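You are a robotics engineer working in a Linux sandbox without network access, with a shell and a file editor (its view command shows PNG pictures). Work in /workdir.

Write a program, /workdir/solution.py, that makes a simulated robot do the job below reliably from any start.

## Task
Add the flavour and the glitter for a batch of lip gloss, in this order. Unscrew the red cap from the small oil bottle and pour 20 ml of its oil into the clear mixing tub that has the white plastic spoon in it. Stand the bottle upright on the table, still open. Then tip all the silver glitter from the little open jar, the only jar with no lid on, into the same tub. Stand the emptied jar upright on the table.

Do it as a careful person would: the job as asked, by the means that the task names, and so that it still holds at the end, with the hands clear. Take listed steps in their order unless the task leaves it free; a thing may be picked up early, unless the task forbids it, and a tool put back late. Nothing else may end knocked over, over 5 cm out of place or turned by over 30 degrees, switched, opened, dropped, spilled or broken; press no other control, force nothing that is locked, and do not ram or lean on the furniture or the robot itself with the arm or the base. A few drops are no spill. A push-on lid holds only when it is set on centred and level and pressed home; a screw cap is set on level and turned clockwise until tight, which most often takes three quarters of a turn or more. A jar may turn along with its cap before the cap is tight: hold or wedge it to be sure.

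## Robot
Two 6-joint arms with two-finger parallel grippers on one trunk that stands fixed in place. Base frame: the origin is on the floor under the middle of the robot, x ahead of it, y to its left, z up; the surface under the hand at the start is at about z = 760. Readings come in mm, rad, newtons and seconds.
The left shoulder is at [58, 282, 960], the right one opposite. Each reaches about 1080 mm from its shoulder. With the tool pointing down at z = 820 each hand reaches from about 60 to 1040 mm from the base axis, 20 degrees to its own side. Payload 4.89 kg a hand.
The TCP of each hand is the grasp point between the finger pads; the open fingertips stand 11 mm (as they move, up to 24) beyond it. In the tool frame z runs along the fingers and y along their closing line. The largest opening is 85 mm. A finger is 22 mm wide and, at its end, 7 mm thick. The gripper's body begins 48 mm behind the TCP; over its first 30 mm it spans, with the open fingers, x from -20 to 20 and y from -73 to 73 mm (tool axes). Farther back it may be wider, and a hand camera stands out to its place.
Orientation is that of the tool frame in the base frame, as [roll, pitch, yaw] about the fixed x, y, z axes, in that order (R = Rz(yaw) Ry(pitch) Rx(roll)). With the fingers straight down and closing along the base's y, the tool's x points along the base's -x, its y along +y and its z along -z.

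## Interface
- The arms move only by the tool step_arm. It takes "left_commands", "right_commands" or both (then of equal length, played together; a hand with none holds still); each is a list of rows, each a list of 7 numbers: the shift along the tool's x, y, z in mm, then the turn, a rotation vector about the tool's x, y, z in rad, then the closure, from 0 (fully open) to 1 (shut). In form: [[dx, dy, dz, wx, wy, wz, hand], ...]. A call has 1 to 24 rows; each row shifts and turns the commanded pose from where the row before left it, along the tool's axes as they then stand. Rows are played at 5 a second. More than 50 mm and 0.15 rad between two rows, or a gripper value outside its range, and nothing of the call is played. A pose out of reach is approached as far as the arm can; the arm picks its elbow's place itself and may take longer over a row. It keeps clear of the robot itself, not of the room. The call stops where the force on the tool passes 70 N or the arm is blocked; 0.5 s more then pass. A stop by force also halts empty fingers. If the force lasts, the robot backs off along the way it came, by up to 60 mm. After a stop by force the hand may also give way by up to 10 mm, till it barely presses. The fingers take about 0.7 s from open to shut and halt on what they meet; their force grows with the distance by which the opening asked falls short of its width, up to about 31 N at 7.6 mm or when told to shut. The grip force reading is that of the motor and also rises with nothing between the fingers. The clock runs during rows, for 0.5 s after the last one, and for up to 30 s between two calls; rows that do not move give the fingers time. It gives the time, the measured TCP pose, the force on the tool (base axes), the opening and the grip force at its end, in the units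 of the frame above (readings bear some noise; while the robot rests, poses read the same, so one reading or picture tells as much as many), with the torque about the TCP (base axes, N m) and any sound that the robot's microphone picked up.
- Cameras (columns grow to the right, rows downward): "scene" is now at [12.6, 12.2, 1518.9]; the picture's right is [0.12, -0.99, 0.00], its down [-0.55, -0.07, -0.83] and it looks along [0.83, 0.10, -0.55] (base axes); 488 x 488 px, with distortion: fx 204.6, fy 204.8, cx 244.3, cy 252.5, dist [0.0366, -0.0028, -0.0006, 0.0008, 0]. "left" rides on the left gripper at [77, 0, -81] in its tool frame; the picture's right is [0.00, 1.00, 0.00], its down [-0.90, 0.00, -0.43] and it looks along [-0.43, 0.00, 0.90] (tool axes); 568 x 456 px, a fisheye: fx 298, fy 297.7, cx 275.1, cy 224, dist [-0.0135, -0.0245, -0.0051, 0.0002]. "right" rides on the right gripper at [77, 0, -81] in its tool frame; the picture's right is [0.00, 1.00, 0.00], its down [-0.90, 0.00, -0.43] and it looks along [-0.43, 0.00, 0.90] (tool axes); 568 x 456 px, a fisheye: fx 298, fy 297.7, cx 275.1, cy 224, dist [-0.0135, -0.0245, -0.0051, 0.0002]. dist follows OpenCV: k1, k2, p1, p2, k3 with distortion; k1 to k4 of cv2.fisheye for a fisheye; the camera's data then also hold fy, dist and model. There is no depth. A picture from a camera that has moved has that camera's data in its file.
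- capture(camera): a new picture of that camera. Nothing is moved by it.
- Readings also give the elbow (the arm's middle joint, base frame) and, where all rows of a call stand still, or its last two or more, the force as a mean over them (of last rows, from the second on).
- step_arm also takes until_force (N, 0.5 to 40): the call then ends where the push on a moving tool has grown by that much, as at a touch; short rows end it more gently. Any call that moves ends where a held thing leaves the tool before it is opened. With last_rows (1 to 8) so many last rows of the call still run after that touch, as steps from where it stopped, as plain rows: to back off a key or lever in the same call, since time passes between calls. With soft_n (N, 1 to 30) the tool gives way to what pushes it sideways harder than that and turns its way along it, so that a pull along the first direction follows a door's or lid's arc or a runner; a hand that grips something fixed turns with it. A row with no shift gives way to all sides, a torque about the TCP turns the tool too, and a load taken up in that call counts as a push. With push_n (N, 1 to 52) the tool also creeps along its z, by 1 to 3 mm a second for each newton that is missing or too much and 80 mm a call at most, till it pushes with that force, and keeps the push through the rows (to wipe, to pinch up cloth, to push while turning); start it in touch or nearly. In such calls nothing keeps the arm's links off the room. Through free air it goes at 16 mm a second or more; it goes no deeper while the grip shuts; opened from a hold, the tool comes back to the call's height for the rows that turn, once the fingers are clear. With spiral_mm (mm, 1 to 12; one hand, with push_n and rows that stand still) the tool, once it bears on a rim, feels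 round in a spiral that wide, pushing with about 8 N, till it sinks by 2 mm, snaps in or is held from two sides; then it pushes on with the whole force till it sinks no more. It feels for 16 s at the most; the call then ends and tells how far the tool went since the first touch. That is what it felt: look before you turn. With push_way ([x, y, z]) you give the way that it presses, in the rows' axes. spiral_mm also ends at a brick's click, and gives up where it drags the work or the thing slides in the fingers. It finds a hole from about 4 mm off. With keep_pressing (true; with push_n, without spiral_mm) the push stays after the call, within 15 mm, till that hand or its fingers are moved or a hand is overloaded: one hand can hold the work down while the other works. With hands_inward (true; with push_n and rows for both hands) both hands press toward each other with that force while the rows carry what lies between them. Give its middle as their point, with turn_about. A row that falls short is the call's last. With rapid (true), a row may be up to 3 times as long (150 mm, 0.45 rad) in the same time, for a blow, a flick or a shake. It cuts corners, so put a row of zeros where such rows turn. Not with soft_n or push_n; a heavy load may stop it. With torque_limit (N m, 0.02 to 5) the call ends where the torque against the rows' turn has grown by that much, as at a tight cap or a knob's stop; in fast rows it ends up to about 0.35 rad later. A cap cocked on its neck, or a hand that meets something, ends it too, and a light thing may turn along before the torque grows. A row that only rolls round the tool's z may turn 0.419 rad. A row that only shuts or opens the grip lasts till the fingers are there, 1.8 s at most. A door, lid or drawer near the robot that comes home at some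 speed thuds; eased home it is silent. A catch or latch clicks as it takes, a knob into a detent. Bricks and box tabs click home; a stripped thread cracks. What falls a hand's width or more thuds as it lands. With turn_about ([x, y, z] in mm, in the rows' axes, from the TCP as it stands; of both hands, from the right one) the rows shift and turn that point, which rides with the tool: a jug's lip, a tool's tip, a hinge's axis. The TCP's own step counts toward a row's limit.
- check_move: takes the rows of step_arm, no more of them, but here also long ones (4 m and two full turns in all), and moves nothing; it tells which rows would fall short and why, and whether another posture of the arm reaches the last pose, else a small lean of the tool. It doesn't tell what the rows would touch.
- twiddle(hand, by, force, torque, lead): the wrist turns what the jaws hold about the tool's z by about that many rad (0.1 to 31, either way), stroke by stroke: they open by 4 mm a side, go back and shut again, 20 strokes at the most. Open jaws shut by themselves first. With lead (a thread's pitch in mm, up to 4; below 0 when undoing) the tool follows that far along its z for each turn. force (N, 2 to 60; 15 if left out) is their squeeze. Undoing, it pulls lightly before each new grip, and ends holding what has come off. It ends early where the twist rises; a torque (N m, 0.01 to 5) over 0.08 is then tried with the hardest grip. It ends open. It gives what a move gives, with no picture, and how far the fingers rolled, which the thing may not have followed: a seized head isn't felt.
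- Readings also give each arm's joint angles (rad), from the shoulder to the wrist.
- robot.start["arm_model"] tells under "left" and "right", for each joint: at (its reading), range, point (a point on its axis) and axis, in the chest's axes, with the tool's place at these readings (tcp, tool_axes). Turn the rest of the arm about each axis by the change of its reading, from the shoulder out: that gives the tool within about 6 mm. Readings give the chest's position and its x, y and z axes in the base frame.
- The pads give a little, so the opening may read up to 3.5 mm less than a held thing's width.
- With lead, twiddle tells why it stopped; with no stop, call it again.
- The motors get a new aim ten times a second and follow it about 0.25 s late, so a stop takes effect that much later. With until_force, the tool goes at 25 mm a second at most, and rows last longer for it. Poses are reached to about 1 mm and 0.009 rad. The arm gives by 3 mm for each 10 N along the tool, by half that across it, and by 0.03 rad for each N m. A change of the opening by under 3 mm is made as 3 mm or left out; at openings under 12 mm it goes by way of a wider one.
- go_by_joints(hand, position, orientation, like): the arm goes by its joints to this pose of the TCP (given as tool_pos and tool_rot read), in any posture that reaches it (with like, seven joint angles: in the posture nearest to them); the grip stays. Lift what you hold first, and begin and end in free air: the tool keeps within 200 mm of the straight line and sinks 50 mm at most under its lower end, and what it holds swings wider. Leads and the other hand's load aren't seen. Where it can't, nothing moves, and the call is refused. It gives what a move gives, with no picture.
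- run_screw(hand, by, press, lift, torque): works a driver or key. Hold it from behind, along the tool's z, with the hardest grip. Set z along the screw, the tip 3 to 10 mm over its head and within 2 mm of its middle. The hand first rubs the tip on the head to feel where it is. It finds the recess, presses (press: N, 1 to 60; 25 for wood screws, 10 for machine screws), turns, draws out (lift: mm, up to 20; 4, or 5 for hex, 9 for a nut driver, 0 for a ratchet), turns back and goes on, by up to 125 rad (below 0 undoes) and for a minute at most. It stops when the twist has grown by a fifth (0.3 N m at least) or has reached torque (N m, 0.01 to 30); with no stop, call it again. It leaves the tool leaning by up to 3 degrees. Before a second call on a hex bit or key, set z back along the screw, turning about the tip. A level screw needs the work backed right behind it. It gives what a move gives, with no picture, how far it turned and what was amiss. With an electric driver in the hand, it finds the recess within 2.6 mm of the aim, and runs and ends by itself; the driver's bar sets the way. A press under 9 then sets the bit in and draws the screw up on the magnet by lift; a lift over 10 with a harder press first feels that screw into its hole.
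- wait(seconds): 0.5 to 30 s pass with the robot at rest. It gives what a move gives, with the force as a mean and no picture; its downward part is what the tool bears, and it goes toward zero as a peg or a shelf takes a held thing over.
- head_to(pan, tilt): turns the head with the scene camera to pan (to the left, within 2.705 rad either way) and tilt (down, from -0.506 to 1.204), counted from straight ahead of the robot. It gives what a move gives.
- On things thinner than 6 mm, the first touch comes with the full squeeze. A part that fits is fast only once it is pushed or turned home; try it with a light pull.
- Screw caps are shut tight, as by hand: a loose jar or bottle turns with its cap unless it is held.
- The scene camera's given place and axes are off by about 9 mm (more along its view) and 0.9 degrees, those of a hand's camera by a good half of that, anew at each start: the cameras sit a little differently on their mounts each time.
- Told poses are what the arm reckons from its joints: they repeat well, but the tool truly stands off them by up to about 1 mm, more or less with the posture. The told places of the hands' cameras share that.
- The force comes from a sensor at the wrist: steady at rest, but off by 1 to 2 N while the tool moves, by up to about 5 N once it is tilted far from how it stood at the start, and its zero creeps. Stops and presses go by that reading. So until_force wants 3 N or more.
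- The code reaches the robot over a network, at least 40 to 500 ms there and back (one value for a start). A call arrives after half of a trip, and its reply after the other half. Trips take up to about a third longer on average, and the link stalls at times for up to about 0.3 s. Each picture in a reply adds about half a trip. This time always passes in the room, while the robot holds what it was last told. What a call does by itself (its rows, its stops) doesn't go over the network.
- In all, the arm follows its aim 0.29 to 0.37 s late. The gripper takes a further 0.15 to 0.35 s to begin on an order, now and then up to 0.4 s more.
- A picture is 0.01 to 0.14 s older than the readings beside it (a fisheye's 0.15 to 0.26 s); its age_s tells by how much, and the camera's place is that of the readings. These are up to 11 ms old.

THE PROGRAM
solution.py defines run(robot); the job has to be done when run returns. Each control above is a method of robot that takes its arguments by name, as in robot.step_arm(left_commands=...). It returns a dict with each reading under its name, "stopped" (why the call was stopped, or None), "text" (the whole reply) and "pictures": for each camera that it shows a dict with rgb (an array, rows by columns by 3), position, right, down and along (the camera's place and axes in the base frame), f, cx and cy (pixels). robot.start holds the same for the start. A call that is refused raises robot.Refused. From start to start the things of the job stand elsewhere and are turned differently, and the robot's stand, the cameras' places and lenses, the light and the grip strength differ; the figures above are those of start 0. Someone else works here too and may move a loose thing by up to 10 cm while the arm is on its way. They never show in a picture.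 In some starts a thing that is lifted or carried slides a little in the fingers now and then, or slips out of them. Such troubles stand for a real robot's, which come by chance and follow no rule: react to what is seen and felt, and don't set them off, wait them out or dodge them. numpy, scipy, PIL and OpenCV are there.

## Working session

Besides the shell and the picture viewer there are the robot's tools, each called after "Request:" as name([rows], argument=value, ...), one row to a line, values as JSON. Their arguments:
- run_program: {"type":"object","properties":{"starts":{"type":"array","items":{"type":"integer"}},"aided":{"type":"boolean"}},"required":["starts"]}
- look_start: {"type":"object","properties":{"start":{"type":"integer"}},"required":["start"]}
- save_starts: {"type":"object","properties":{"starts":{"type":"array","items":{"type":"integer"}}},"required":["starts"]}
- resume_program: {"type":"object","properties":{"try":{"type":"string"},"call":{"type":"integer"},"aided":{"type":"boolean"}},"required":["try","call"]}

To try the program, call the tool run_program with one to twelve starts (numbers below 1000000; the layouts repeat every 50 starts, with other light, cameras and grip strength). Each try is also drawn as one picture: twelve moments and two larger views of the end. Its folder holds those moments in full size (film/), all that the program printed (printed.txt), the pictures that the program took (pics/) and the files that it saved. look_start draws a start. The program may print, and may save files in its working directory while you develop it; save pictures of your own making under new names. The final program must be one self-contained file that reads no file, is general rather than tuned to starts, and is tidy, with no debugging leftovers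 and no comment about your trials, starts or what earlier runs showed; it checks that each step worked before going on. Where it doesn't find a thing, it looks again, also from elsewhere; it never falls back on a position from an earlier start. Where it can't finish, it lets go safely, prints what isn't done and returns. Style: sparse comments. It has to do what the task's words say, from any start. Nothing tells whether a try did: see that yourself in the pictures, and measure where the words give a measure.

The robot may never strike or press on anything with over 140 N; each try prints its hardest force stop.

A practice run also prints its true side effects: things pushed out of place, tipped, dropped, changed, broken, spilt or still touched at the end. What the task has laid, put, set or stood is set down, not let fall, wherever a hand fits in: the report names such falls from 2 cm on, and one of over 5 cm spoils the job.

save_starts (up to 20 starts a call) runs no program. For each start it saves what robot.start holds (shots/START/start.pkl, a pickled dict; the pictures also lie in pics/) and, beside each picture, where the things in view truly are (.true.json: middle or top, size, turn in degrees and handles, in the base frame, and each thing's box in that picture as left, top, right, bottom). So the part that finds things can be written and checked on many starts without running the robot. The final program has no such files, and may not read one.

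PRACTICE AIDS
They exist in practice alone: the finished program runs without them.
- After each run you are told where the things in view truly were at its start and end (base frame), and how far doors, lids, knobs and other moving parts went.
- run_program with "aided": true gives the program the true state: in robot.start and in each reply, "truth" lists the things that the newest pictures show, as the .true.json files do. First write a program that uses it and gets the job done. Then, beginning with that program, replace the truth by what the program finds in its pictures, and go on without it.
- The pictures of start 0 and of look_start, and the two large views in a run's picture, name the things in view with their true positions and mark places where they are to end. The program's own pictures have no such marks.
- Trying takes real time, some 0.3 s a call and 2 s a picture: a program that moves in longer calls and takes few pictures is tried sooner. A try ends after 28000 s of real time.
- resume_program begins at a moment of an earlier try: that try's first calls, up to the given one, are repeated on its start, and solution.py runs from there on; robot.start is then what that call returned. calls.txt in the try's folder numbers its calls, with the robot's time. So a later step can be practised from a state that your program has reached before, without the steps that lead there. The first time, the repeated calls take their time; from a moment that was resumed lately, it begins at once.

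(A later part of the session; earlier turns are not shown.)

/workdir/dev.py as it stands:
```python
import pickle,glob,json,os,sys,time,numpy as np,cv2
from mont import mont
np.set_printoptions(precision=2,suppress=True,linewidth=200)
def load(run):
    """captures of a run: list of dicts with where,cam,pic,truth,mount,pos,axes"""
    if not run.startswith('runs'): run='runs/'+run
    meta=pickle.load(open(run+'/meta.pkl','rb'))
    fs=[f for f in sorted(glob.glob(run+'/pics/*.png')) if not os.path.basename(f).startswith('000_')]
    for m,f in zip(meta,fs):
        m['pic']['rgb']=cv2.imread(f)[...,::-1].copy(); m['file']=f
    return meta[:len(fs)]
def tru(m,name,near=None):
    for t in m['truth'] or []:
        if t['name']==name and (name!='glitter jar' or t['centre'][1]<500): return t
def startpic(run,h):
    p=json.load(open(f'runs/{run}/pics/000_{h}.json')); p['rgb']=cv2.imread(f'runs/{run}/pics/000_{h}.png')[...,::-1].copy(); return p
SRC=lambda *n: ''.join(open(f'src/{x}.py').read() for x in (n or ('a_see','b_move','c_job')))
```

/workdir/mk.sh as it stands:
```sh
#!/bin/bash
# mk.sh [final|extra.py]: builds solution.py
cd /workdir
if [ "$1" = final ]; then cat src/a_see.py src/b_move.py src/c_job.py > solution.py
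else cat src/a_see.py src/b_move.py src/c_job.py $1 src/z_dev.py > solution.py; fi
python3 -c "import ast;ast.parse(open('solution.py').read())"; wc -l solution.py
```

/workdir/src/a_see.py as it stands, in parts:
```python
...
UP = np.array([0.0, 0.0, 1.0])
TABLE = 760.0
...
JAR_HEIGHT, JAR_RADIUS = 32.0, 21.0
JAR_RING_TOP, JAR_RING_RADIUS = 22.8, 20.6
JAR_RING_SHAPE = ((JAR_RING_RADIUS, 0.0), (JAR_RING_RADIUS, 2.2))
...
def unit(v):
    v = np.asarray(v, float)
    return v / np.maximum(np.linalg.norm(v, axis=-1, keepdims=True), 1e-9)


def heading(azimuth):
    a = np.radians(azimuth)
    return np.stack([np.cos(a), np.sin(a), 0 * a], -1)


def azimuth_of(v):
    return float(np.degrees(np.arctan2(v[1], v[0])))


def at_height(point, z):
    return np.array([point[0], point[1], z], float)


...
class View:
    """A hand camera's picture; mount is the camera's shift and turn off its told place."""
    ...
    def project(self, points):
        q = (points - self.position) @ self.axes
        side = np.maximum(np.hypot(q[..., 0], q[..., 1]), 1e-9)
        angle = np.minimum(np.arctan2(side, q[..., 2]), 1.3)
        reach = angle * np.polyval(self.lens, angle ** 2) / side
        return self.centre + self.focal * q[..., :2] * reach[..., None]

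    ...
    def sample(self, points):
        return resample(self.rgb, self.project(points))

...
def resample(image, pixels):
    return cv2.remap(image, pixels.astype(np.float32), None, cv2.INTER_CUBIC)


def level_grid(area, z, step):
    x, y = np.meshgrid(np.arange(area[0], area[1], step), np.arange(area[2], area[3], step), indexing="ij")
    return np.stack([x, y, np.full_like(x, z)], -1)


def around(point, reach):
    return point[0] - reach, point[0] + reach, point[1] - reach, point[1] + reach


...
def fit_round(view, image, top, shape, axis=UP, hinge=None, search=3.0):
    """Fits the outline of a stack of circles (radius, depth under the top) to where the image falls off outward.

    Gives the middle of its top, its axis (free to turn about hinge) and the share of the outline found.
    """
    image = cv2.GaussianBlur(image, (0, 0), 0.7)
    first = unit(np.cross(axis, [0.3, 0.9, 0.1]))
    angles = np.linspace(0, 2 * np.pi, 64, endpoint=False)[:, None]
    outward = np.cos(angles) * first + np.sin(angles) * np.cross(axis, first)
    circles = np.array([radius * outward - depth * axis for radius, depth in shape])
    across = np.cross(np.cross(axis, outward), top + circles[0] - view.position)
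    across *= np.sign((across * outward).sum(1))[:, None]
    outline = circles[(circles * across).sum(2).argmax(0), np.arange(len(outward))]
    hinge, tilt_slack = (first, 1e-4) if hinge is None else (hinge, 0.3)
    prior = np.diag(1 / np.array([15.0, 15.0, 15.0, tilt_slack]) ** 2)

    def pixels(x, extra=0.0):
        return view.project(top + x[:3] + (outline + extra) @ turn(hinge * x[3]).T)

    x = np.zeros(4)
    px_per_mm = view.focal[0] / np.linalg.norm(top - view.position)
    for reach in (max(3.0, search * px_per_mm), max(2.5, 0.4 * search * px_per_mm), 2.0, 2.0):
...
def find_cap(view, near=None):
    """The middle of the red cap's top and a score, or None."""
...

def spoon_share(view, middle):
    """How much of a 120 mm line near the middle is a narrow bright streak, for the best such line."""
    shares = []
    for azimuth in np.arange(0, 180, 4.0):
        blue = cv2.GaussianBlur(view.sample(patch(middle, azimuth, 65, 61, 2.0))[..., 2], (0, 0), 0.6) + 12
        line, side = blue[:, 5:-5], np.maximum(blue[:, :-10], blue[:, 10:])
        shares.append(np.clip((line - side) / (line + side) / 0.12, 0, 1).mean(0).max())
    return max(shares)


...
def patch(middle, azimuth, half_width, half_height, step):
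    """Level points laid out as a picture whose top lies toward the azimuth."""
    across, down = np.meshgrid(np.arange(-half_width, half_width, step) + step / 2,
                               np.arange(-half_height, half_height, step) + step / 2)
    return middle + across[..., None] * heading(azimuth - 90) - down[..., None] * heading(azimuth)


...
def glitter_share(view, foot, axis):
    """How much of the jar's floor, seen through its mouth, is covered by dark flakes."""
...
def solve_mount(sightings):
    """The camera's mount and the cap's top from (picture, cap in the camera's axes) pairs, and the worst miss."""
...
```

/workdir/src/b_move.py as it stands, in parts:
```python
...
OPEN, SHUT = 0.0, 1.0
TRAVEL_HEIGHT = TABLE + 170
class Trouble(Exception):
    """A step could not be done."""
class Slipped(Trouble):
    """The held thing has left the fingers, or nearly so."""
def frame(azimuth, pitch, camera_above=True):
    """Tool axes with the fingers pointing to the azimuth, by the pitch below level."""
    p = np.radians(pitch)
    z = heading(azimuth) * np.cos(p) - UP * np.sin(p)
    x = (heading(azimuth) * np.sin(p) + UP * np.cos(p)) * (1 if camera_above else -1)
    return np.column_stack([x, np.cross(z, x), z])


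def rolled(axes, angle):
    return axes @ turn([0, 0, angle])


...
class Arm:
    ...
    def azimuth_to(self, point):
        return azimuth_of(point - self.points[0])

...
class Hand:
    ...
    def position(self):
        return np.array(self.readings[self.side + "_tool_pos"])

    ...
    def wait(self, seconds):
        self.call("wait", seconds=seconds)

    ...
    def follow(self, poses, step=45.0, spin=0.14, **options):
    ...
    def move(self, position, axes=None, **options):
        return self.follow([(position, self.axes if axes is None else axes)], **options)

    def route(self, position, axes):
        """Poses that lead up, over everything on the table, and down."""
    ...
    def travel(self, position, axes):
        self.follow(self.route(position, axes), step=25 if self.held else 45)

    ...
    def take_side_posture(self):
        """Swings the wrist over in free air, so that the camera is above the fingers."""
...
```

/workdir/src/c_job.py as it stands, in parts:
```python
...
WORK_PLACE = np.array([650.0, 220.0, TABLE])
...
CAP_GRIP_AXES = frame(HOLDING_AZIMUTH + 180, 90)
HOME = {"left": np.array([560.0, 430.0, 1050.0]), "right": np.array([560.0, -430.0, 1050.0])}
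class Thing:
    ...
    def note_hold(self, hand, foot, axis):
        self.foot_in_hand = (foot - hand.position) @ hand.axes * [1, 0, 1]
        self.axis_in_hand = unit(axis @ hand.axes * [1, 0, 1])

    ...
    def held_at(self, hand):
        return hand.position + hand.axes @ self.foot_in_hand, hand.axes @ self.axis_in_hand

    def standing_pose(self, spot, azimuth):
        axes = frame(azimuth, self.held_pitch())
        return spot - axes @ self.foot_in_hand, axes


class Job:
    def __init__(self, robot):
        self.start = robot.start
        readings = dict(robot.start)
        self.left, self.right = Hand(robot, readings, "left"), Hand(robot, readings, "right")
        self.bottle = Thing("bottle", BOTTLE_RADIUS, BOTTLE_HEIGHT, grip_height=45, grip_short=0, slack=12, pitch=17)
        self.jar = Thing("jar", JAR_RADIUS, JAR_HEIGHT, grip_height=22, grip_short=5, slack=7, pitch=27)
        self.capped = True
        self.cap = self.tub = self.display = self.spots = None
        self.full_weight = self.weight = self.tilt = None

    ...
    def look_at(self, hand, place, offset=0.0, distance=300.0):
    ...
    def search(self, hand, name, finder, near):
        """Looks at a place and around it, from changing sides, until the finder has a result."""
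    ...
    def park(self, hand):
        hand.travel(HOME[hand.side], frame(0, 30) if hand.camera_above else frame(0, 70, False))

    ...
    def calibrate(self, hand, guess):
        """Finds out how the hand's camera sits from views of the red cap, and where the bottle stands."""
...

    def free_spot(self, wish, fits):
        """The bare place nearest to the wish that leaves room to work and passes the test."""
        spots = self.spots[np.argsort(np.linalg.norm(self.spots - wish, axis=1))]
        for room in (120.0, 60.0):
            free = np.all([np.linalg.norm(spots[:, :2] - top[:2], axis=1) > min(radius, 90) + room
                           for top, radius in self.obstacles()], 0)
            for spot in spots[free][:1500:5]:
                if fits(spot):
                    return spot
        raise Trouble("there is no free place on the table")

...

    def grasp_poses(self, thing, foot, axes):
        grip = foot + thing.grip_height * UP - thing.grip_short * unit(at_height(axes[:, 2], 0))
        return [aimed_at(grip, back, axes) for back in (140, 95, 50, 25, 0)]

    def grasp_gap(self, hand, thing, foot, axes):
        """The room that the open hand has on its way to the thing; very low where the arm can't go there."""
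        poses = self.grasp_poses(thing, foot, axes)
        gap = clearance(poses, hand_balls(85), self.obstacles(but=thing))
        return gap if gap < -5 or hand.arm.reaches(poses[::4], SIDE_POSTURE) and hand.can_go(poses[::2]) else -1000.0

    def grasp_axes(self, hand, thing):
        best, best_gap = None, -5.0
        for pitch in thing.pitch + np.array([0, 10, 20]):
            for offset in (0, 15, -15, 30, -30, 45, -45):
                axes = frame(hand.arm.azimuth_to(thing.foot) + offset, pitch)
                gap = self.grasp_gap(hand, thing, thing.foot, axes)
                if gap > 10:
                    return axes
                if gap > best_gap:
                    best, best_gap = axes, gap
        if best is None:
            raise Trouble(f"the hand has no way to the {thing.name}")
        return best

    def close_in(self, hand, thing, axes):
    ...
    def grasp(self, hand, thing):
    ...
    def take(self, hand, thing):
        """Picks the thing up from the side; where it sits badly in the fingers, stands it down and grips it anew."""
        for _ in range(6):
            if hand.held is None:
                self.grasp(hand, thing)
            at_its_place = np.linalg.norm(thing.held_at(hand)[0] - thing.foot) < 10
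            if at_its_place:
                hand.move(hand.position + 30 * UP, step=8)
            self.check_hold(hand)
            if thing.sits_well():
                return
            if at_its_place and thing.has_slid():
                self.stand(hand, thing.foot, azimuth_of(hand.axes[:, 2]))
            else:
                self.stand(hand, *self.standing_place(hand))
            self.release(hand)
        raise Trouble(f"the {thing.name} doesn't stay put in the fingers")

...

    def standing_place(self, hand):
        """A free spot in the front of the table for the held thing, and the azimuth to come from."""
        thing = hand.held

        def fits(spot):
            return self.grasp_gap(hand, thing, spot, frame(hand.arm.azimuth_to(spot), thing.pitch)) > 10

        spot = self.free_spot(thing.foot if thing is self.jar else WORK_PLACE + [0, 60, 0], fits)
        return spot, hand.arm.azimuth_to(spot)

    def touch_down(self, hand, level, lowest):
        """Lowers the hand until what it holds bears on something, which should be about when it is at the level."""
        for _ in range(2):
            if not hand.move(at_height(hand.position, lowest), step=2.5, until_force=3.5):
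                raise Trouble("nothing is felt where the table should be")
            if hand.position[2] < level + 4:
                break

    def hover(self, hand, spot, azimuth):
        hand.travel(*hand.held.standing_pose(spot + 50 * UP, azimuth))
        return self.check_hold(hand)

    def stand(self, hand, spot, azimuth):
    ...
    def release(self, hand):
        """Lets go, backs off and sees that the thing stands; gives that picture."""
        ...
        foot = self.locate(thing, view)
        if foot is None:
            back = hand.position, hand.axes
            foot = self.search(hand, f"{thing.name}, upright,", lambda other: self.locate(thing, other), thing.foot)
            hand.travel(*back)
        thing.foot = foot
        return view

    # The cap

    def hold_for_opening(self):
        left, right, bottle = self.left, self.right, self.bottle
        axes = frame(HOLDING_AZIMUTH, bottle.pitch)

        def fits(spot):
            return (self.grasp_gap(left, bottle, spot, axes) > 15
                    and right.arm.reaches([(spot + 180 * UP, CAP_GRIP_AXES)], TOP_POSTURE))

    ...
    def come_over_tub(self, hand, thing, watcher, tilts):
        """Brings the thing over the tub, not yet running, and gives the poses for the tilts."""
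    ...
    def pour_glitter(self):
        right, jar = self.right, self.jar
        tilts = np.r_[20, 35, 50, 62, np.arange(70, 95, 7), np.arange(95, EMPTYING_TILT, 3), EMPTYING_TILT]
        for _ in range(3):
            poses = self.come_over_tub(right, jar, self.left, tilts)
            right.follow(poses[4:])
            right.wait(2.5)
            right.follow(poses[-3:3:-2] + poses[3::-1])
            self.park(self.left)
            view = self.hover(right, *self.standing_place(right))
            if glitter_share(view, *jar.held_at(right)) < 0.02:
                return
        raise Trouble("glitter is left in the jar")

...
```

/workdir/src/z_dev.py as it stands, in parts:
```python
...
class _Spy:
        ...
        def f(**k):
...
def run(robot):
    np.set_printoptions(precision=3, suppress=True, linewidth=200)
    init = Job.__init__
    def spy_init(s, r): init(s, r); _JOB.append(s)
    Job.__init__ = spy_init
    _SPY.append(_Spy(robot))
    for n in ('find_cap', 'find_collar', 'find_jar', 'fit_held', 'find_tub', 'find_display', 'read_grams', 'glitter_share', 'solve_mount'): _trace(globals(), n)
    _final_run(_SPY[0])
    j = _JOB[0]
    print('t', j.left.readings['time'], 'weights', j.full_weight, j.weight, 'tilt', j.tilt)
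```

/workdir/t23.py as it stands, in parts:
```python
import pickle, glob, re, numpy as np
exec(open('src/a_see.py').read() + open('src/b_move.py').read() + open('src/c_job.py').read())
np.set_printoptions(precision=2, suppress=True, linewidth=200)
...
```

View /workdir/pics/a.png

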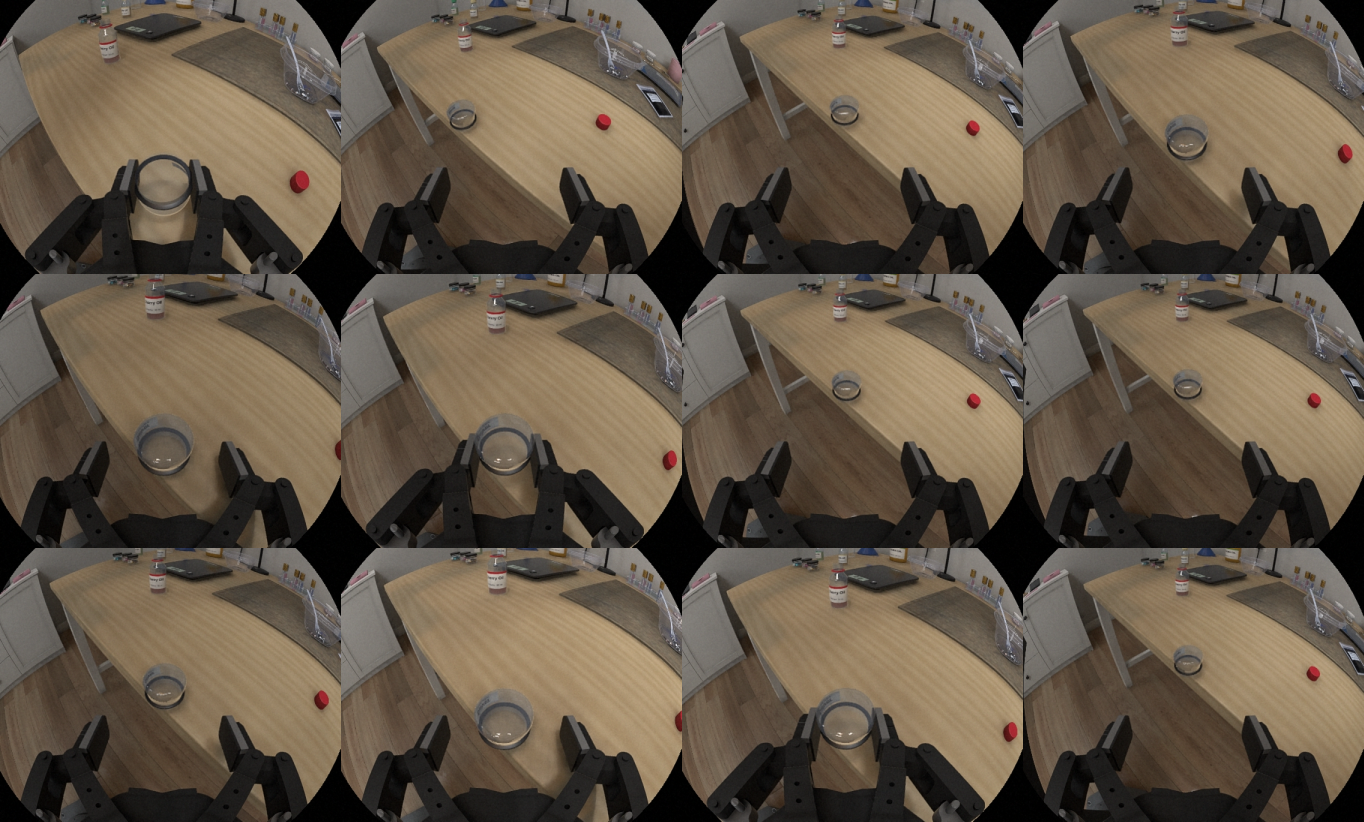

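```bash
cd /workdir && python3 - <<'E'
import re
s=open('src/a_see.py').read()
s=s.replace('''    first = unit(np.cross(axis, [0.3, 0.9, 0.1]))
    angles = np.linspace(0, 2 * np.pi, 64, endpoint=False)[:, None]
    outward = np.cos(angles) * first + np.sin(angles) * np.cross(axis, first)
''','''    outward = spokes(axis, 64)
''')
s=s.replace('''(first, 1e-4) if hinge''','''(outward[0], 1e-4) if hinge''')
s=s.replace('''def at_height(point, z):''','''def spokes(axis, count):
    first = unit(np.cross(axis, [0.3, 0.9, 0.1]))
    angles = np.linspace(0, 2 * np.pi, count, endpoint=False)[:, None]
    return np.cos(angles) * first + np.sin(angles) * np.cross(axis, first)


def at_height(point, z):''')
s=s.replace('''def spoon_share(view, middle):''','''def find_fallen_jar(views, area):
    """The middle of the empty jar's dark ring and the way its mouth points, or None. The last view is from above."""
    inks = []
    for view in views:
        closed = cv2.morphologyEx(view.rgb[..., 0], cv2.MORPH_CLOSE, np.ones((9, 9), np.uint8))
        inks.append(cv2.GaussianBlur(np.clip((closed - view.rgb[..., 0]) / (closed + 12) / 0.4, 0, 1), (0, 0), 1.0))
    rests = [(UP, JAR_RING_MIDDLE), (-UP, JAR_HEIGHT - JAR_RING_MIDDLE)]
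    rests += [(axis, JAR_RADIUS) for axis in heading(np.arange(0, 180, 10.0))]
    best, least = None, 0.25
    for axis, height in rests:
        grid = level_grid(area, TABLE + height, (area[1] - area[0]) / 160)
        score = np.mean([resample(ink, view.project(grid + (JAR_RING_RADIUS - 0.5) * spoke))
                         for view, ink in zip(views, inks) for spoke in spokes(axis, 20)], 0)
        DBG.append((round(float(score.max()), 2), axis, grid.reshape(-1, 3)[score.argmax()]))
        if score.max() > least:
            best, least = (grid.reshape(-1, 3)[score.argmax()], axis), score.max()
    if best is None or best[1][2]:
        return best
    ring, axis = best
    sides = [views[-1].sample(patch(ring + 14 * way, azimuth_of(way), 14, 4, 1.0)).sum((0, 1)) for way in (axis, -axis)]
    DBG.append((9, [side[2] / side[0] for side in sides]))
    return ring, axis if sides[0][2] / sides[0][0] < sides[1][2] / sides[1][0] else -axis  # the body looks greyer


def spoon_share(view, middle):''')
s=s.replace("JAR_RING_TOP, JAR_RING_RADIUS = 22.8, 20.6","JAR_RING_TOP, JAR_RING_MIDDLE, JAR_RING_RADIUS = 22.8, 21.7, 20.6")
open('src/a_see.py','w').write(s)
E
cat > t35.py <<'E'
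from dev import *
exec(SRC('a_see'))
DBG=[]
def pic(f):
    p=json.load(open(f[:-3]+'json')); p['rgb']=cv2.imread(f)[...,::-1].copy(); return p
def mount(run,ns):
    s=[]
    for n in ns:
        v=View(pic(f'runs/{run}/pics/{n:03d}_right.png'),np.zeros(6)); f=find_cap(v); s.append((v.picture,(f[0]-v.position)@v.axes))
    return solve_mount(s)[0]
def test(run,m,ns,near,reach):
    DBG.clear(); t=time.time()
    r=find_fallen_jar([View(pic(f'runs/{run}/pics/{n:03d}_right.png'),m) for n in ns],around(near,reach))
    print(run,ns,r,round(time.time()-t,1)); print('   ',sorted(DBG,key=lambda d:-d[0])[:5], 'up/down',DBG[0][0],DBG[1][0])
m=mount('029_start38',(51,53,56,58)); print(m)
test('029_start38',m,(221,224,227),(700,-40),200)
test('029_start38',m,(221,224,227,240),(746,-15),30)
test('029_start38',m,(230,233,236),(700,-40),200)
test('029_start38',m,(221,224,227),(700,-350),200)
test('029_start38',m,(221,224,227),(800,300),200)
m=mount('029_start32',(51,53,56,58)); print(m)
test('029_start32',m,(223,227,229),(600,0),200)
test('029_start32',m,(227,229,231),(600,0),200)
test('029_start32',m,(207,209,211),(600,0),200)
E
python3 t35.py
```

```text
[-0.57  3.08 -0.5  -0.   -0.   -0.  ]
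029_start38 (221, 224, 227) (array([885. , -67.5, 781. ]), array([-0.5 , -0.87, -0.  ])) 6.0
    [(9, [np.float32(1.3241935), np.float32(1.1692771)]), (0.7, array([0.64, 0.77, 0.  ]), array([887.5, -70. , 781. ])), (0.7, array([0.5 , 0.87, 0.  ]), array([885. , -67.5, 781. ])), (0.69, array([0.34, 0.94, 0.  ]), array([885., -70., 781.])), (0.67, array([-0.64,  0.77,  0.  ]), array([870., -70., 781.]))] up/down 0.52 0.55
029_start38 (221, 224, 227, 240) (array([750.88, -10.5 , 781.  ]), array([0.77, 0.64, 0.  ])) 6.9
    [(9, [np.float32(0.75266033), np.float32(0.91697955)]), (0.53, array([0.77, 0.64, 0.  ]), array([750.88, -10.5 , 781.  ])), (0.5, array([0.87, 0.5 , 0.  ]), array([750.88, -12.  , 781.  ])), (0.41, array([0.64, 0.77, 0.  ]), array([749.38,  -8.25, 781.  ])), (0.4, array([0.94, 0.34, 0.  ]), array([752.38, -15.38, 781.  ]))] up/down 0.26 0.24
029_start38 (230, 233, 236) (array([867.5, -75. , 781. ]), array([ 0.77, -0.64, -0.  ])) 6.1
    [(9, [np.float32(1.2306752), np.float32(1.1584806)]), (0.57, array([0.64, 0.77, 0.  ]), array([892.5, -65. , 781. ])), (0.57, array([0.5 , 0.87, 0.  ]), array([892.5, -65. , 781. ])), (0.57, array([-0.64,  0.77,  0.  ]), array([870. , -72.5, 781. ])), (0.57, array([-0.77,  0.64,  0.  ]), array([867.5, -75. , 781. ]))] up/down 0.47 0.53
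029_start38 (221, 224, 227) (array([ 845., -355.,  781.]), array([0.64, 0.77, 0.  ])) 5.8
    [(9, [np.float32(0.6613652), np.float32(1.1669015)]), (0.5, array([0.64, 0.77, 0.  ]), array([ 845., -355.,  781.])), (0.5, array([0., 1., 0.]), array([ 840., -355.,  781.])), (0.5, array([-0.17,  0.98,  0.  ]), array([ 840. , -352.5,  781. ])), (0.49, array([0.94, 0.34, 0.  ]), array([ 807.5, -465. ,  781. ]))] up/down 0.46 0.46
029_start38 (221, 224, 227) (array([815. , 462.5, 781. ]), array([-0.98,  0.17,  0.  ])) 4.6
    [(9, [np.float32(0.8256648), np.float32(0.998246)]), (0.56, array([1., 0., 0.]), array([815. , 462.5, 781. ])), (0.56, array([-0.98,  0.17,  0.  ]), array([815. , 462.5, 781. ])), (0.55, array([-0.87,  0.5 ,  0.  ]), array([817.5, 472.5, 781. ])), (0.55, array([-0.94,  0.34,  0.  ]), array([817.5, 470. , 781. ]))] up/down 0.51 0.54
[  0.91  -2.7  -10.25   0.     0.     0.  ]
029_start32 (223, 227, 229) (array([482.5,  67.5, 770.3]), array([-0., -0., -1.])) 6.0
    [(0.66, array([-0., -0., -1.]), array([482.5,  67.5, 770.3])), (0.64, array([0., 0., 1.]), array([792.5, -60. , 781.7])), (0.53, array([0.5 , 0.87, 0.  ]), array([477.5,  57.5, 781. ])), (0.51, array([0.77, 0.64, 0.  ]), array([475.,  60., 781.])), (0.51, array([0.64, 0.77, 0.  ]), array([477.5,  57.5, 781. ]))] up/down 0.64 0.66
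029_start32 (227, 229, 231) (array([790. , -57.5, 781.7]), array([0., 0., 1.])) 6.0
    [(0.6, array([0., 0., 1.]), array([790. , -57.5, 781.7])), (0.57, array([-0., -0., -1.]), array([482.5,  67.5, 770.3])), (0.46, array([0.17, 0.98, 0.  ]), array([797.5, -45. , 781. ])), (0.46, array([0., 1., 0.]), array([742.5, -45. , 781. ])), (0.45, array([0.5 , 0.87, 0.  ]), array([742.5, -47.5, 781. ]))] up/down 0.6 0.57
029_start32 (207, 209, 211) (array([525. ,  17.5, 781.7]), array([0., 0., 1.])) 5.9
    [(0.83, array([0., 0., 1.]), array([525. ,  17.5, 781.7])), (0.69, array([-0., -0., -1.]), array([530. ,  25. , 770.3])), (0.57, array([0.77, 0.64, 0.  ]), array([522.5,  17.5, 781. ])), (0.54, array([0.87, 0.5 , 0.  ]), array([522.5,  17.5, 781. ])), (0.54, array([0.64, 0.77, 0.  ]), array([522.5,  17.5, 781. ]))] up/down 0.83 0.69
```

```bash
cd /workdir && python3 - <<'E'
s=open('src/a_see.py').read()
s=s.replace('''        inks.append(cv2.GaussianBlur(np.clip((closed - view.rgb[..., 0]) / (closed + 12) / 0.4, 0, 1), (0, 0), 1.0))
''','''        ink = np.clip((closed - view.rgb[..., 0]) / (closed + 12) / 0.4, 0, 1)
        inks.append(cv2.GaussianBlur(ink, (0, 0), 1.0) - 1.5 * cv2.GaussianBlur(ink, (0, 0), 7.0))
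''').replace("best, least = None, 0.25","best, least = None, 0.1")
open('src/a_see.py','w').write(s)
E
python3 t35.py | sed 's/array//g; s/np.float32//g' | cut -c1-330
```

```text
[-0.57  3.08 -0.5  -0.   -0.   -0.  ]
029_start38 (221, 224, 227) (([750., -10., 781.]), ([0.77, 0.64, 0.  ])) 6.0
    [(9, [(0.75068736), (0.880018)]), (0.22, ([0.77, 0.64, 0.  ]), ([750., -10., 781.])), (0.21, ([0.87, 0.5 , 0.  ]), ([750. , -12.5, 781. ])), (0.13, ([0.94, 0.34, 0.  ]), ([752.5, -15. , 781. ])), (0.11, ([0.64, 0.77, 0.  ]), ([747.5,  -7.5, 781. ]))] up/down 0.08 0.07
029_start38 (221, 224, 227, 240) (([750.88, -10.5 , 781.  ]), ([0.77, 0.64, 0.  ])) 7.6
    [(9, [(0.75266033), (0.91697955)]), (0.22, ([0.77, 0.64, 0.  ]), ([750.88, -10.5 , 781.  ])), (0.19, ([0.87, 0.5 , 0.  ]), ([750.88, -12.  , 781.  ])), (0.11, ([0.64, 0.77, 0.  ]), ([748.25,  -7.12, 781.  ])), (0.1, ([0.94, 0.34, 0.  ]), ([752.38, -15.75, 781.  ]))] up/down 0.06 0.03
029_start38 (230, 233, 236) (([752.5, -12.5, 781. ]), ([0.77, 0.64, 0.  ])) 7.0
    [(9, [(0.78326136), (0.84191954)]), (0.22, ([0.77, 0.64, 0.  ]), ([752.5, -12.5, 781. ])), (0.19, ([0.87, 0.5 , 0.  ]), ([750. , -12.5, 781. ])), (0.13, ([0.64, 0.77, 0.  ]), ([752.5, -10. , 781. ])), (0.09, ([0.94, 0.34, 0.  ]), ([750., -15., 781.]))] up/down 0.04 0.04
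029_start38 (221, 224, 227) None 6.1
    [(0.09, ([0., 1., 0.]), ([ 840., -355.,  781.])), (0.09, ([-0.17,  0.98,  0.  ]), ([ 840. , -352.5,  781. ])), (0.09, ([-0.34,  0.94,  0.  ]), ([ 840., -355.,  781.])), (0.08, ([1., 0., 0.]), ([ 515. , -292.5,  781. ])), (0.08, ([0.64, 0.77, 0.  ]), ([ 885. , -152.5,  781. ]))] up/down 0.06 0.06
029_start38 (221, 224, 227) (([822.5, 492.5, 781. ]), ([-0.64,  0.77,  0.  ])) 6.6
    [(9, [(0.99385166), (0.99744093)]), (0.12, ([-0.64,  0.77,  0.  ]), ([822.5, 492.5, 781. ])), (0.12, ([-0.77,  0.64,  0.  ]), ([820., 490., 781.])), (0.1, ([-0.87,  0.5 ,  0.  ]), ([820. , 487.5, 781. ])), (0.09, ([-0., -0., -1.]), ([827.5, 445. , 770.3]))] up/down 0.07 0.09
[  0.91  -2.7  -10.25   0.     0.     0.  ]
029_start32 (223, 227, 229) (([482.5,  67.5, 770.3]), ([-0., -0., -1.])) 6.6
    [(0.2, ([-0., -0., -1.]), ([482.5,  67.5, 770.3])), (0.1, ([0.5 , 0.87, 0.  ]), ([477.5,  57.5, 781. ])), (0.08, ([0.34, 0.94, 0.  ]), ([480.,  55., 781.])), (0.08, ([0.17, 0.98, 0.  ]), ([482.5,  55. , 781. ])), (0.07, ([0.77, 0.64, 0.  ]), ([475.,  60., 781.]))] up/down 0.03 0.2
029_start32 (227, 229, 231) (([482.5,  67.5, 770.3]), ([-0., -0., -1.])) 7.0
    [(0.13, ([-0., -0., -1.]), ([482.5,  67.5, 770.3])), (0.05, ([0.64, 0.77, 0.  ]), ([ 630. , -102.5,  781. ])), (0.05, ([0.5 , 0.87, 0.  ]), ([ 632.5, -102.5,  781. ])), (0.05, ([-0.34,  0.94,  0.  ]), ([632.5, -87.5, 781. ])), (0.05, ([-0.5 ,  0.87,  0.  ]), ([632.5, -87.5, 781. ]))] up/down 0.02 0.13
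029_start32 (207, 209, 211) (([525. ,  17.5, 781.7]), ([0., 0., 1.])) 6.7
    [(0.28, ([0., 0., 1.]), ([525. ,  17.5, 781.7])), (0.16, ([-0., -0., -1.]), ([530. ,  25. , 770.3])), (0.11, ([0.77, 0.64, 0.  ]), ([522.5,  17.5, 781. ])), (0.08, ([0.87, 0.5 , 0.  ]), ([522.5,  17.5, 781. ])), (0.08, ([0.64, 0.77, 0.  ]), ([522.5,  17.5, 781. ]))] up/down 0.28 0.16
```

```bash
cd /workdir && python3 - <<'E'
s=open('src/a_see.py').read()
s=s.replace("def find_fallen_jar(views, area):","def find_fallen_jar(views, area, step):")
s=s.replace("(area[1] - area[0]) / 160)","step)").replace("best, least = None, 0.1\n","best, least = None, 0.12\n")
s=s.replace('''        DBG.append((round(float(score.max()), 2), axis, grid.reshape(-1, 3)[score.argmax()]))
''','').replace('''    DBG.append((9, [side[2] / side[0] for side in sides]))
''','')
s=s.replace('''    sides = [views[-1].sample(patch(ring + 14 * way, azimuth_of(way), 14, 4, 1.0)).sum((0, 1)) for way in (axis, -axis)]
    return ring, axis if sides[0][2] / sides[0][0] < sides[1][2] / sides[1][0] else -axis  # the body looks greyer
''','''
    def greyness(way):
        red, _, blue = views[-1].sample(patch(ring + 14 * way, azimuth_of(way), 14, 4, 1.0)).sum((0, 1))
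        return blue / red

    return ring, min((axis, -axis), key=greyness)  # the body reaches farther from the ring than the neck
''')
open('src/a_see.py','w').write(s)

s=open('src/c_job.py').read()
def rep(a,b,n=1):
    global s
    assert s.count(a)==n,(a,s.count(a))
    s=s.replace(a,b)
rep("        self.capped = True\n","        self.capped, self.jar_tipped = True, False\n")
rep('''    def grasp_poses(self, thing, foot, axes):
        grip = foot + thing.grip_height * UP - thing.grip_short * unit(at_height(axes[:, 2], 0))
''','''    def grasp_poses(self, thing, foot, axes, axis=UP):
        grip = foot + thing.grip_height * axis - thing.grip_short * unit(axes[:, 2] - (axes[:, 2] @ axis) * axis)
''')
rep('''    def grasp_gap(self, hand, thing, foot, axes):''','''    def grasp_gap(self, hand, thing, foot, axes, axis=UP):''')
rep('''        poses = self.grasp_poses(thing, foot, axes)
        gap =''','''        poses = self.grasp_poses(thing, foot, axes, axis)
        gap =''')
rep('''    def grasp_axes(self, hand, thing):
        best, best_gap = None, -5.0
        for pitch in thing.pitch + np.array([0, 10, 20]):
            for offset in (0, 15, -15, 30, -30, 45, -45):
                axes = frame(hand.arm.azimuth_to(thing.foot) + offset, pitch)
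                gap = self.grasp_gap(hand, thing, thing.foot, axes)
                if gap > 10:
                    return axes
                if gap > best_gap:
                    best, best_gap = axes, gap
        if best is None:
            raise Trouble(f"the hand has no way to the {thing.name}")
        return best
''','''    def roomy_axes(self, hand, thing, foot, choices, axis=UP):
        """The first of the choices that leaves the hand room, or else the roomiest."""
        best, best_gap = None, -5.0
        for axes in choices:
            gap = self.grasp_gap(hand, thing, foot, axes, axis)
            if gap > 10:
                return axes
            if gap > best_gap:
                best, best_gap = axes, gap
        if best is None:
            raise Trouble(f"the hand has no way to the {thing.name}")
        return best

    def grasp_axes(self, hand, thing):
        choices = [frame(hand.arm.azimuth_to(thing.foot) + offset, thing.pitch + steeper)
                   for steeper in (0, 10, 20) for offset in (0, 15, -15, 30, -30, 45, -45)]
        return self.roomy_axes(hand, thing, thing.foot, choices)
''')
rep('''        for _ in range(6):
            if hand.held is None:
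                self.grasp(hand, thing)
''','''        if hand.held is None and thing is self.jar and self.jar_tipped:
            self.recover_jar(hand)
        for _ in range(6):
            if hand.held is None:
                self.grasp(hand, thing)
''')
rep('''    def standing_place(self, hand):
        """A free spot in the front of the table for the held thing, and the azimuth to come from."""
        thing = hand.held

        def fits(spot):
            return self.grasp_gap(hand, thing, spot, frame(hand.arm.azimuth_to(spot), thing.pitch)) > 10

        spot = self.free_spot(thing.foot if thing is self.jar else WORK_PLACE + [0, 60, 0], fits)
        return spot, hand.arm.azimuth_to(spot)
''','''    def standing_place(self, hand, thing):
        """A free spot in the front of the table, away from its edge, and the azimuth to come from."""
        def fits(spot):
            return self.grasp_gap(hand, thing, spot, frame(hand.arm.azimuth_to(spot), thing.pitch)) > 10

        wish = self.spots_near(thing.foot)[:1500].mean(0) if thing is self.jar else WORK_PLACE + [0, 60, 0]
        spot = self.free_spot(wish, fits)
        return spot, hand.arm.azimuth_to(spot)
''')
rep('''    def free_spot(self, wish, fits):
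        """The bare place nearest to the wish that leaves room to work and passes the test."""
        spots = self.spots[np.argsort(np.linalg.norm(self.spots - wish, axis=1))]
''','''    def spots_near(self, place):
        return self.spots[np.argsort(np.linalg.norm(self.spots - place, axis=1))]

    def free_spot(self, wish, fits):
        """The bare place nearest to the wish that leaves room to work and passes the test."""
        spots = self.spots_near(wish)
''')
rep('''                self.stand(hand, *self.standing_place(hand))
            self.release(hand)''','''                self.stand(hand, *self.standing_place(hand, thing))
            self.release(hand)''')
rep('''        self.stand(hand, *self.standing_place(hand))
        self.release(hand)''','''        self.stand(hand, *self.standing_place(hand, thing))
        self.release(hand)''')
rep("self.stand(hand, *self.standing_place(hand))","self.stand(hand, *self.standing_place(hand, hand.held))")
rep('''    # The cap
''','''    # The emptied jar after a fall

    def sight_fallen_jar(self, hand):
        near, views = at_height(hand.position, TABLE), []

        def finder(view):
            views.append(view)
            found = find_fallen_jar(views[-3:], around(near, 50 * len(views)), 2.5) if len(views) > 2 else None
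            if found is not None:
                above = self.look_at(hand, found[0], 0, 60.0)
                found = find_fallen_jar(views[-3:] + [above], around(found[0], 25), 1.0)
            return found

        hand.move(at_height(hand.position, max(hand.position[2], TRAVEL_HEIGHT)))
        hand.grip(OPEN)
        return self.search(hand, "fallen jar", finder, near)

    def lay_jar(self, hand):
        """Lays the jar, which is held mouth down, on its side."""
        jar = self.jar
        spot, azimuth = self.standing_place(hand, jar)
        choices = [frame(azimuth + offset, jar.pitch + 90) for offset in (-90, 90, -60, 60)]
        hand.follow(hand.route(spot + 55 * UP, self.roomy_axes(hand, jar, spot, choices)), step=25)
        self.touch_down(hand, TABLE + JAR_RADIUS + 7, TABLE + 12)

    def recover_jar(self, hand):
        """Ends with the jar standing upright, or held so that it can be stood so."""
        jar = self.jar
        self.park(self.left)
        for _ in range(5):
            ring, mouth = self.sight_fallen_jar(hand)
            jar.foot, above = at_height(ring, TABLE), (hand.position, hand.axes)
            if mouth[2] > 0:
                return
            lying = mouth[2] == 0
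            if lying:
                foot, axis = ring - JAR_RING_MIDDLE * mouth, mouth
                choices = [frame(azimuth_of(mouth) + offset, jar.pitch + 90) for offset in (0, 8, -8, 16, -16)]
                axes = self.roomy_axes(hand, jar, foot, choices, axis)
            else:
                foot, axis, axes = jar.foot, UP, self.grasp_axes(hand, jar)
            poses = self.grasp_poses(jar, foot - 2 * axes[:, 2], axes, axis)
            hand.follow(hand.route(*poses[0]) + poses[1:], step=25)
            hand.grip(SHUT)
            if abs(hand.width - jar.width) < 4:
                jar.note_hold(hand, foot, axis)
                hand.held = jar if lying else None
                hand.follow([(at_height(hand.position, TRAVEL_HEIGHT), axes), above], step=25)
                if lying:
                    return
                self.lay_jar(hand)
            hand.grip(OPEN)
            hand.move(hand.position - 140 * hand.axes[:, 2], step=30)
            hand.travel(hand.position + 140 * hand.axes[:, 2] * [1, 1, 0] + 30 * UP, hand.axes)
        raise Trouble("the jar can't be set upright")

    # The cap
''')
rep('''            poses = self.come_over_tub(right, jar, self.left, tilts)
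            right.follow(poses[4:])
            right.wait(2.5)
            right.follow(poses[-3:3:-2] + poses[3::-1])
            self.park(self.left)
            view = self.hover(right, *self.standing_place(right))
            if glitter_share(view, *jar.held_at(right)) < 0.02:
                return
''','''            if self.jar_tipped:
                self.take(right, jar)
            else:
                poses = self.come_over_tub(right, jar, self.left, tilts)
                right.follow(poses[4:])
                right.wait(2.5)
                self.jar_tipped = True
                right.follow(poses[-3:3:-2] + poses[3::-1])
            self.park(self.left)
            view = self.hover(right, *self.standing_place(right, jar))
            if glitter_share(view, *jar.held_at(right)) < 0.02:
                return
            self.jar_tipped = False
''')
# near is passed in rather than taken from the hand
rep('''    def sight_fallen_jar(self, hand):
        near, views = at_height(hand.position, TABLE), []
''','''    def sight_fallen_jar(self, hand, near):
        views = []
''')
rep('''        self.park(self.left)
        for _ in range(5):
            ring, mouth = self.sight_fallen_jar(hand)
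''','''        jar.foot = at_height(hand.position, TABLE)
        self.park(self.left)
        for _ in range(5):
            ring, mouth = self.sight_fallen_jar(hand, jar.foot)
''')
rep('''            hand.travel(hand.position + 140 * hand.axes[:, 2] * [1, 1, 0] + 30 * UP, hand.axes)
''','')
rep('''        self.touch_down(hand, TABLE + JAR_RADIUS + 7, TABLE + 12)
''','''        self.touch_down(hand, TABLE + JAR_RADIUS + 7, TABLE + 12)
        jar.foot = spot
''')
open('src/c_job.py','w').write(s)
s=open('src/z_dev.py').read()
s=s.replace("'find_jar', 'fit_held'","'find_jar', 'find_fallen_jar', 'fit_held'")
open('src/z_dev.py','w').write(s)
E
cat > x_drop.py <<'E'

def _quick_uncap(self):
    self.park(self.left)
    self.calibrate(self.right, self.bottle.foot)
    self.right.travel(HOME["right"] + [60, 150, 0], CAP_GRIP_AXES)
    self.right.take_side_posture()
Job.uncap = _quick_uncap
Job.pour_oil = Job.stand_bottle = lambda self: None
_hover = Job.hover
def _drop_hover(self, hand, spot, azimuth):
    if not self.jar_tipped:
        return _hover(self, hand, spot, azimuth)
    Job.hover = _hover
    rng = np.random.default_rng(int(abs(self.start["left_tool_pos"][0] * 1000 + self.start["right_tool_pos"][1] * 10)))
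    variant = rng.integers(3)
    spot = spot + np.r_[rng.uniform(-50, 50, 2), 0]
    if variant == 0:
        print("fake: upside down")
        hand.travel(spot + 170 * UP, frame(azimuth, 27))
        hand.follow([(spot + 170 * UP, rolled(frame(azimuth, 12), a)) for a in (-1, -2, -2.9)])
        hand.move(spot + 115 * UP)
    else:
        d = rng.uniform(-165, 165)
        print("fake: lying, mouth", azimuth + d)
        hand.travel(spot + 170 * UP, frame(azimuth, 60))
        hand.travel(spot + 170 * UP, frame(azimuth + d, 117))
        hand.move(spot + 34 * UP)
    hand.held = None
    hand.grip(OPEN)
    hand.move(hand.position + [0, 0, 70])
    hand.move(spot + np.r_[rng.uniform(-40, 40, 2), 190], frame(azimuth, 27))
    hand.grip(SHUT)
    raise Slipped("fake")
Job.hover = _drop_hover
E
./mk.sh x_drop.py; awk 'length>120' src/[abc]*.py
```

```text
1351 solution.py
```

```bash
cd /workdir && python3 - <<'E'
s=open('x_drop.py').read()
a=s.index("    if variant == 0:"); b=s.index("Job.hover = _drop_hover")
s=s[:a]+'''    d = rng.uniform(-165, 165) if variant else 90
    print("fake:", "lying" if variant else "upside down", "mouth", azimuth + d, "at", spot)
    hand.travel(spot + 170 * UP, frame(azimuth, 60))
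    hand.travel(spot + 170 * UP, frame(azimuth + d, 117))
    hand.move(spot + 30 * UP, step=15)
    hand.held = None
    hand.grip(OPEN)
    hand.move(hand.position + [0, 0, 100])
    if variant == 0:
        sight = Job.sight_fallen_jar
        def flipped(s, h, near):
            ring, mouth = sight(s, h, near)
            return ring - 11.4 * mouth, -mouth
        Job.sight_fallen_jar = flipped
        self.recover_jar(hand)
        Job.sight_fallen_jar = sight
        hand.travel(*self.jar.standing_pose(spot + 15 * UP, azimuth))
        self.touch_down(hand, TABLE + 24, TABLE + 10)
        hand.held = None
        hand.grip(OPEN)
        hand.move(hand.position + [0, 0, 100])
    hand.move(spot + np.r_[rng.uniform(-40, 40, 2), 190], frame(azimuth, 27))
    hand.grip(SHUT)
    raise Slipped("fake")
'''+s[b:]
s=s.replace("rng.integers(3)","rng.integers(2)")
open('x_drop.py','w').write(s)
E
./mk.sh x_drop.py
```

```text
1358 solution.py
```

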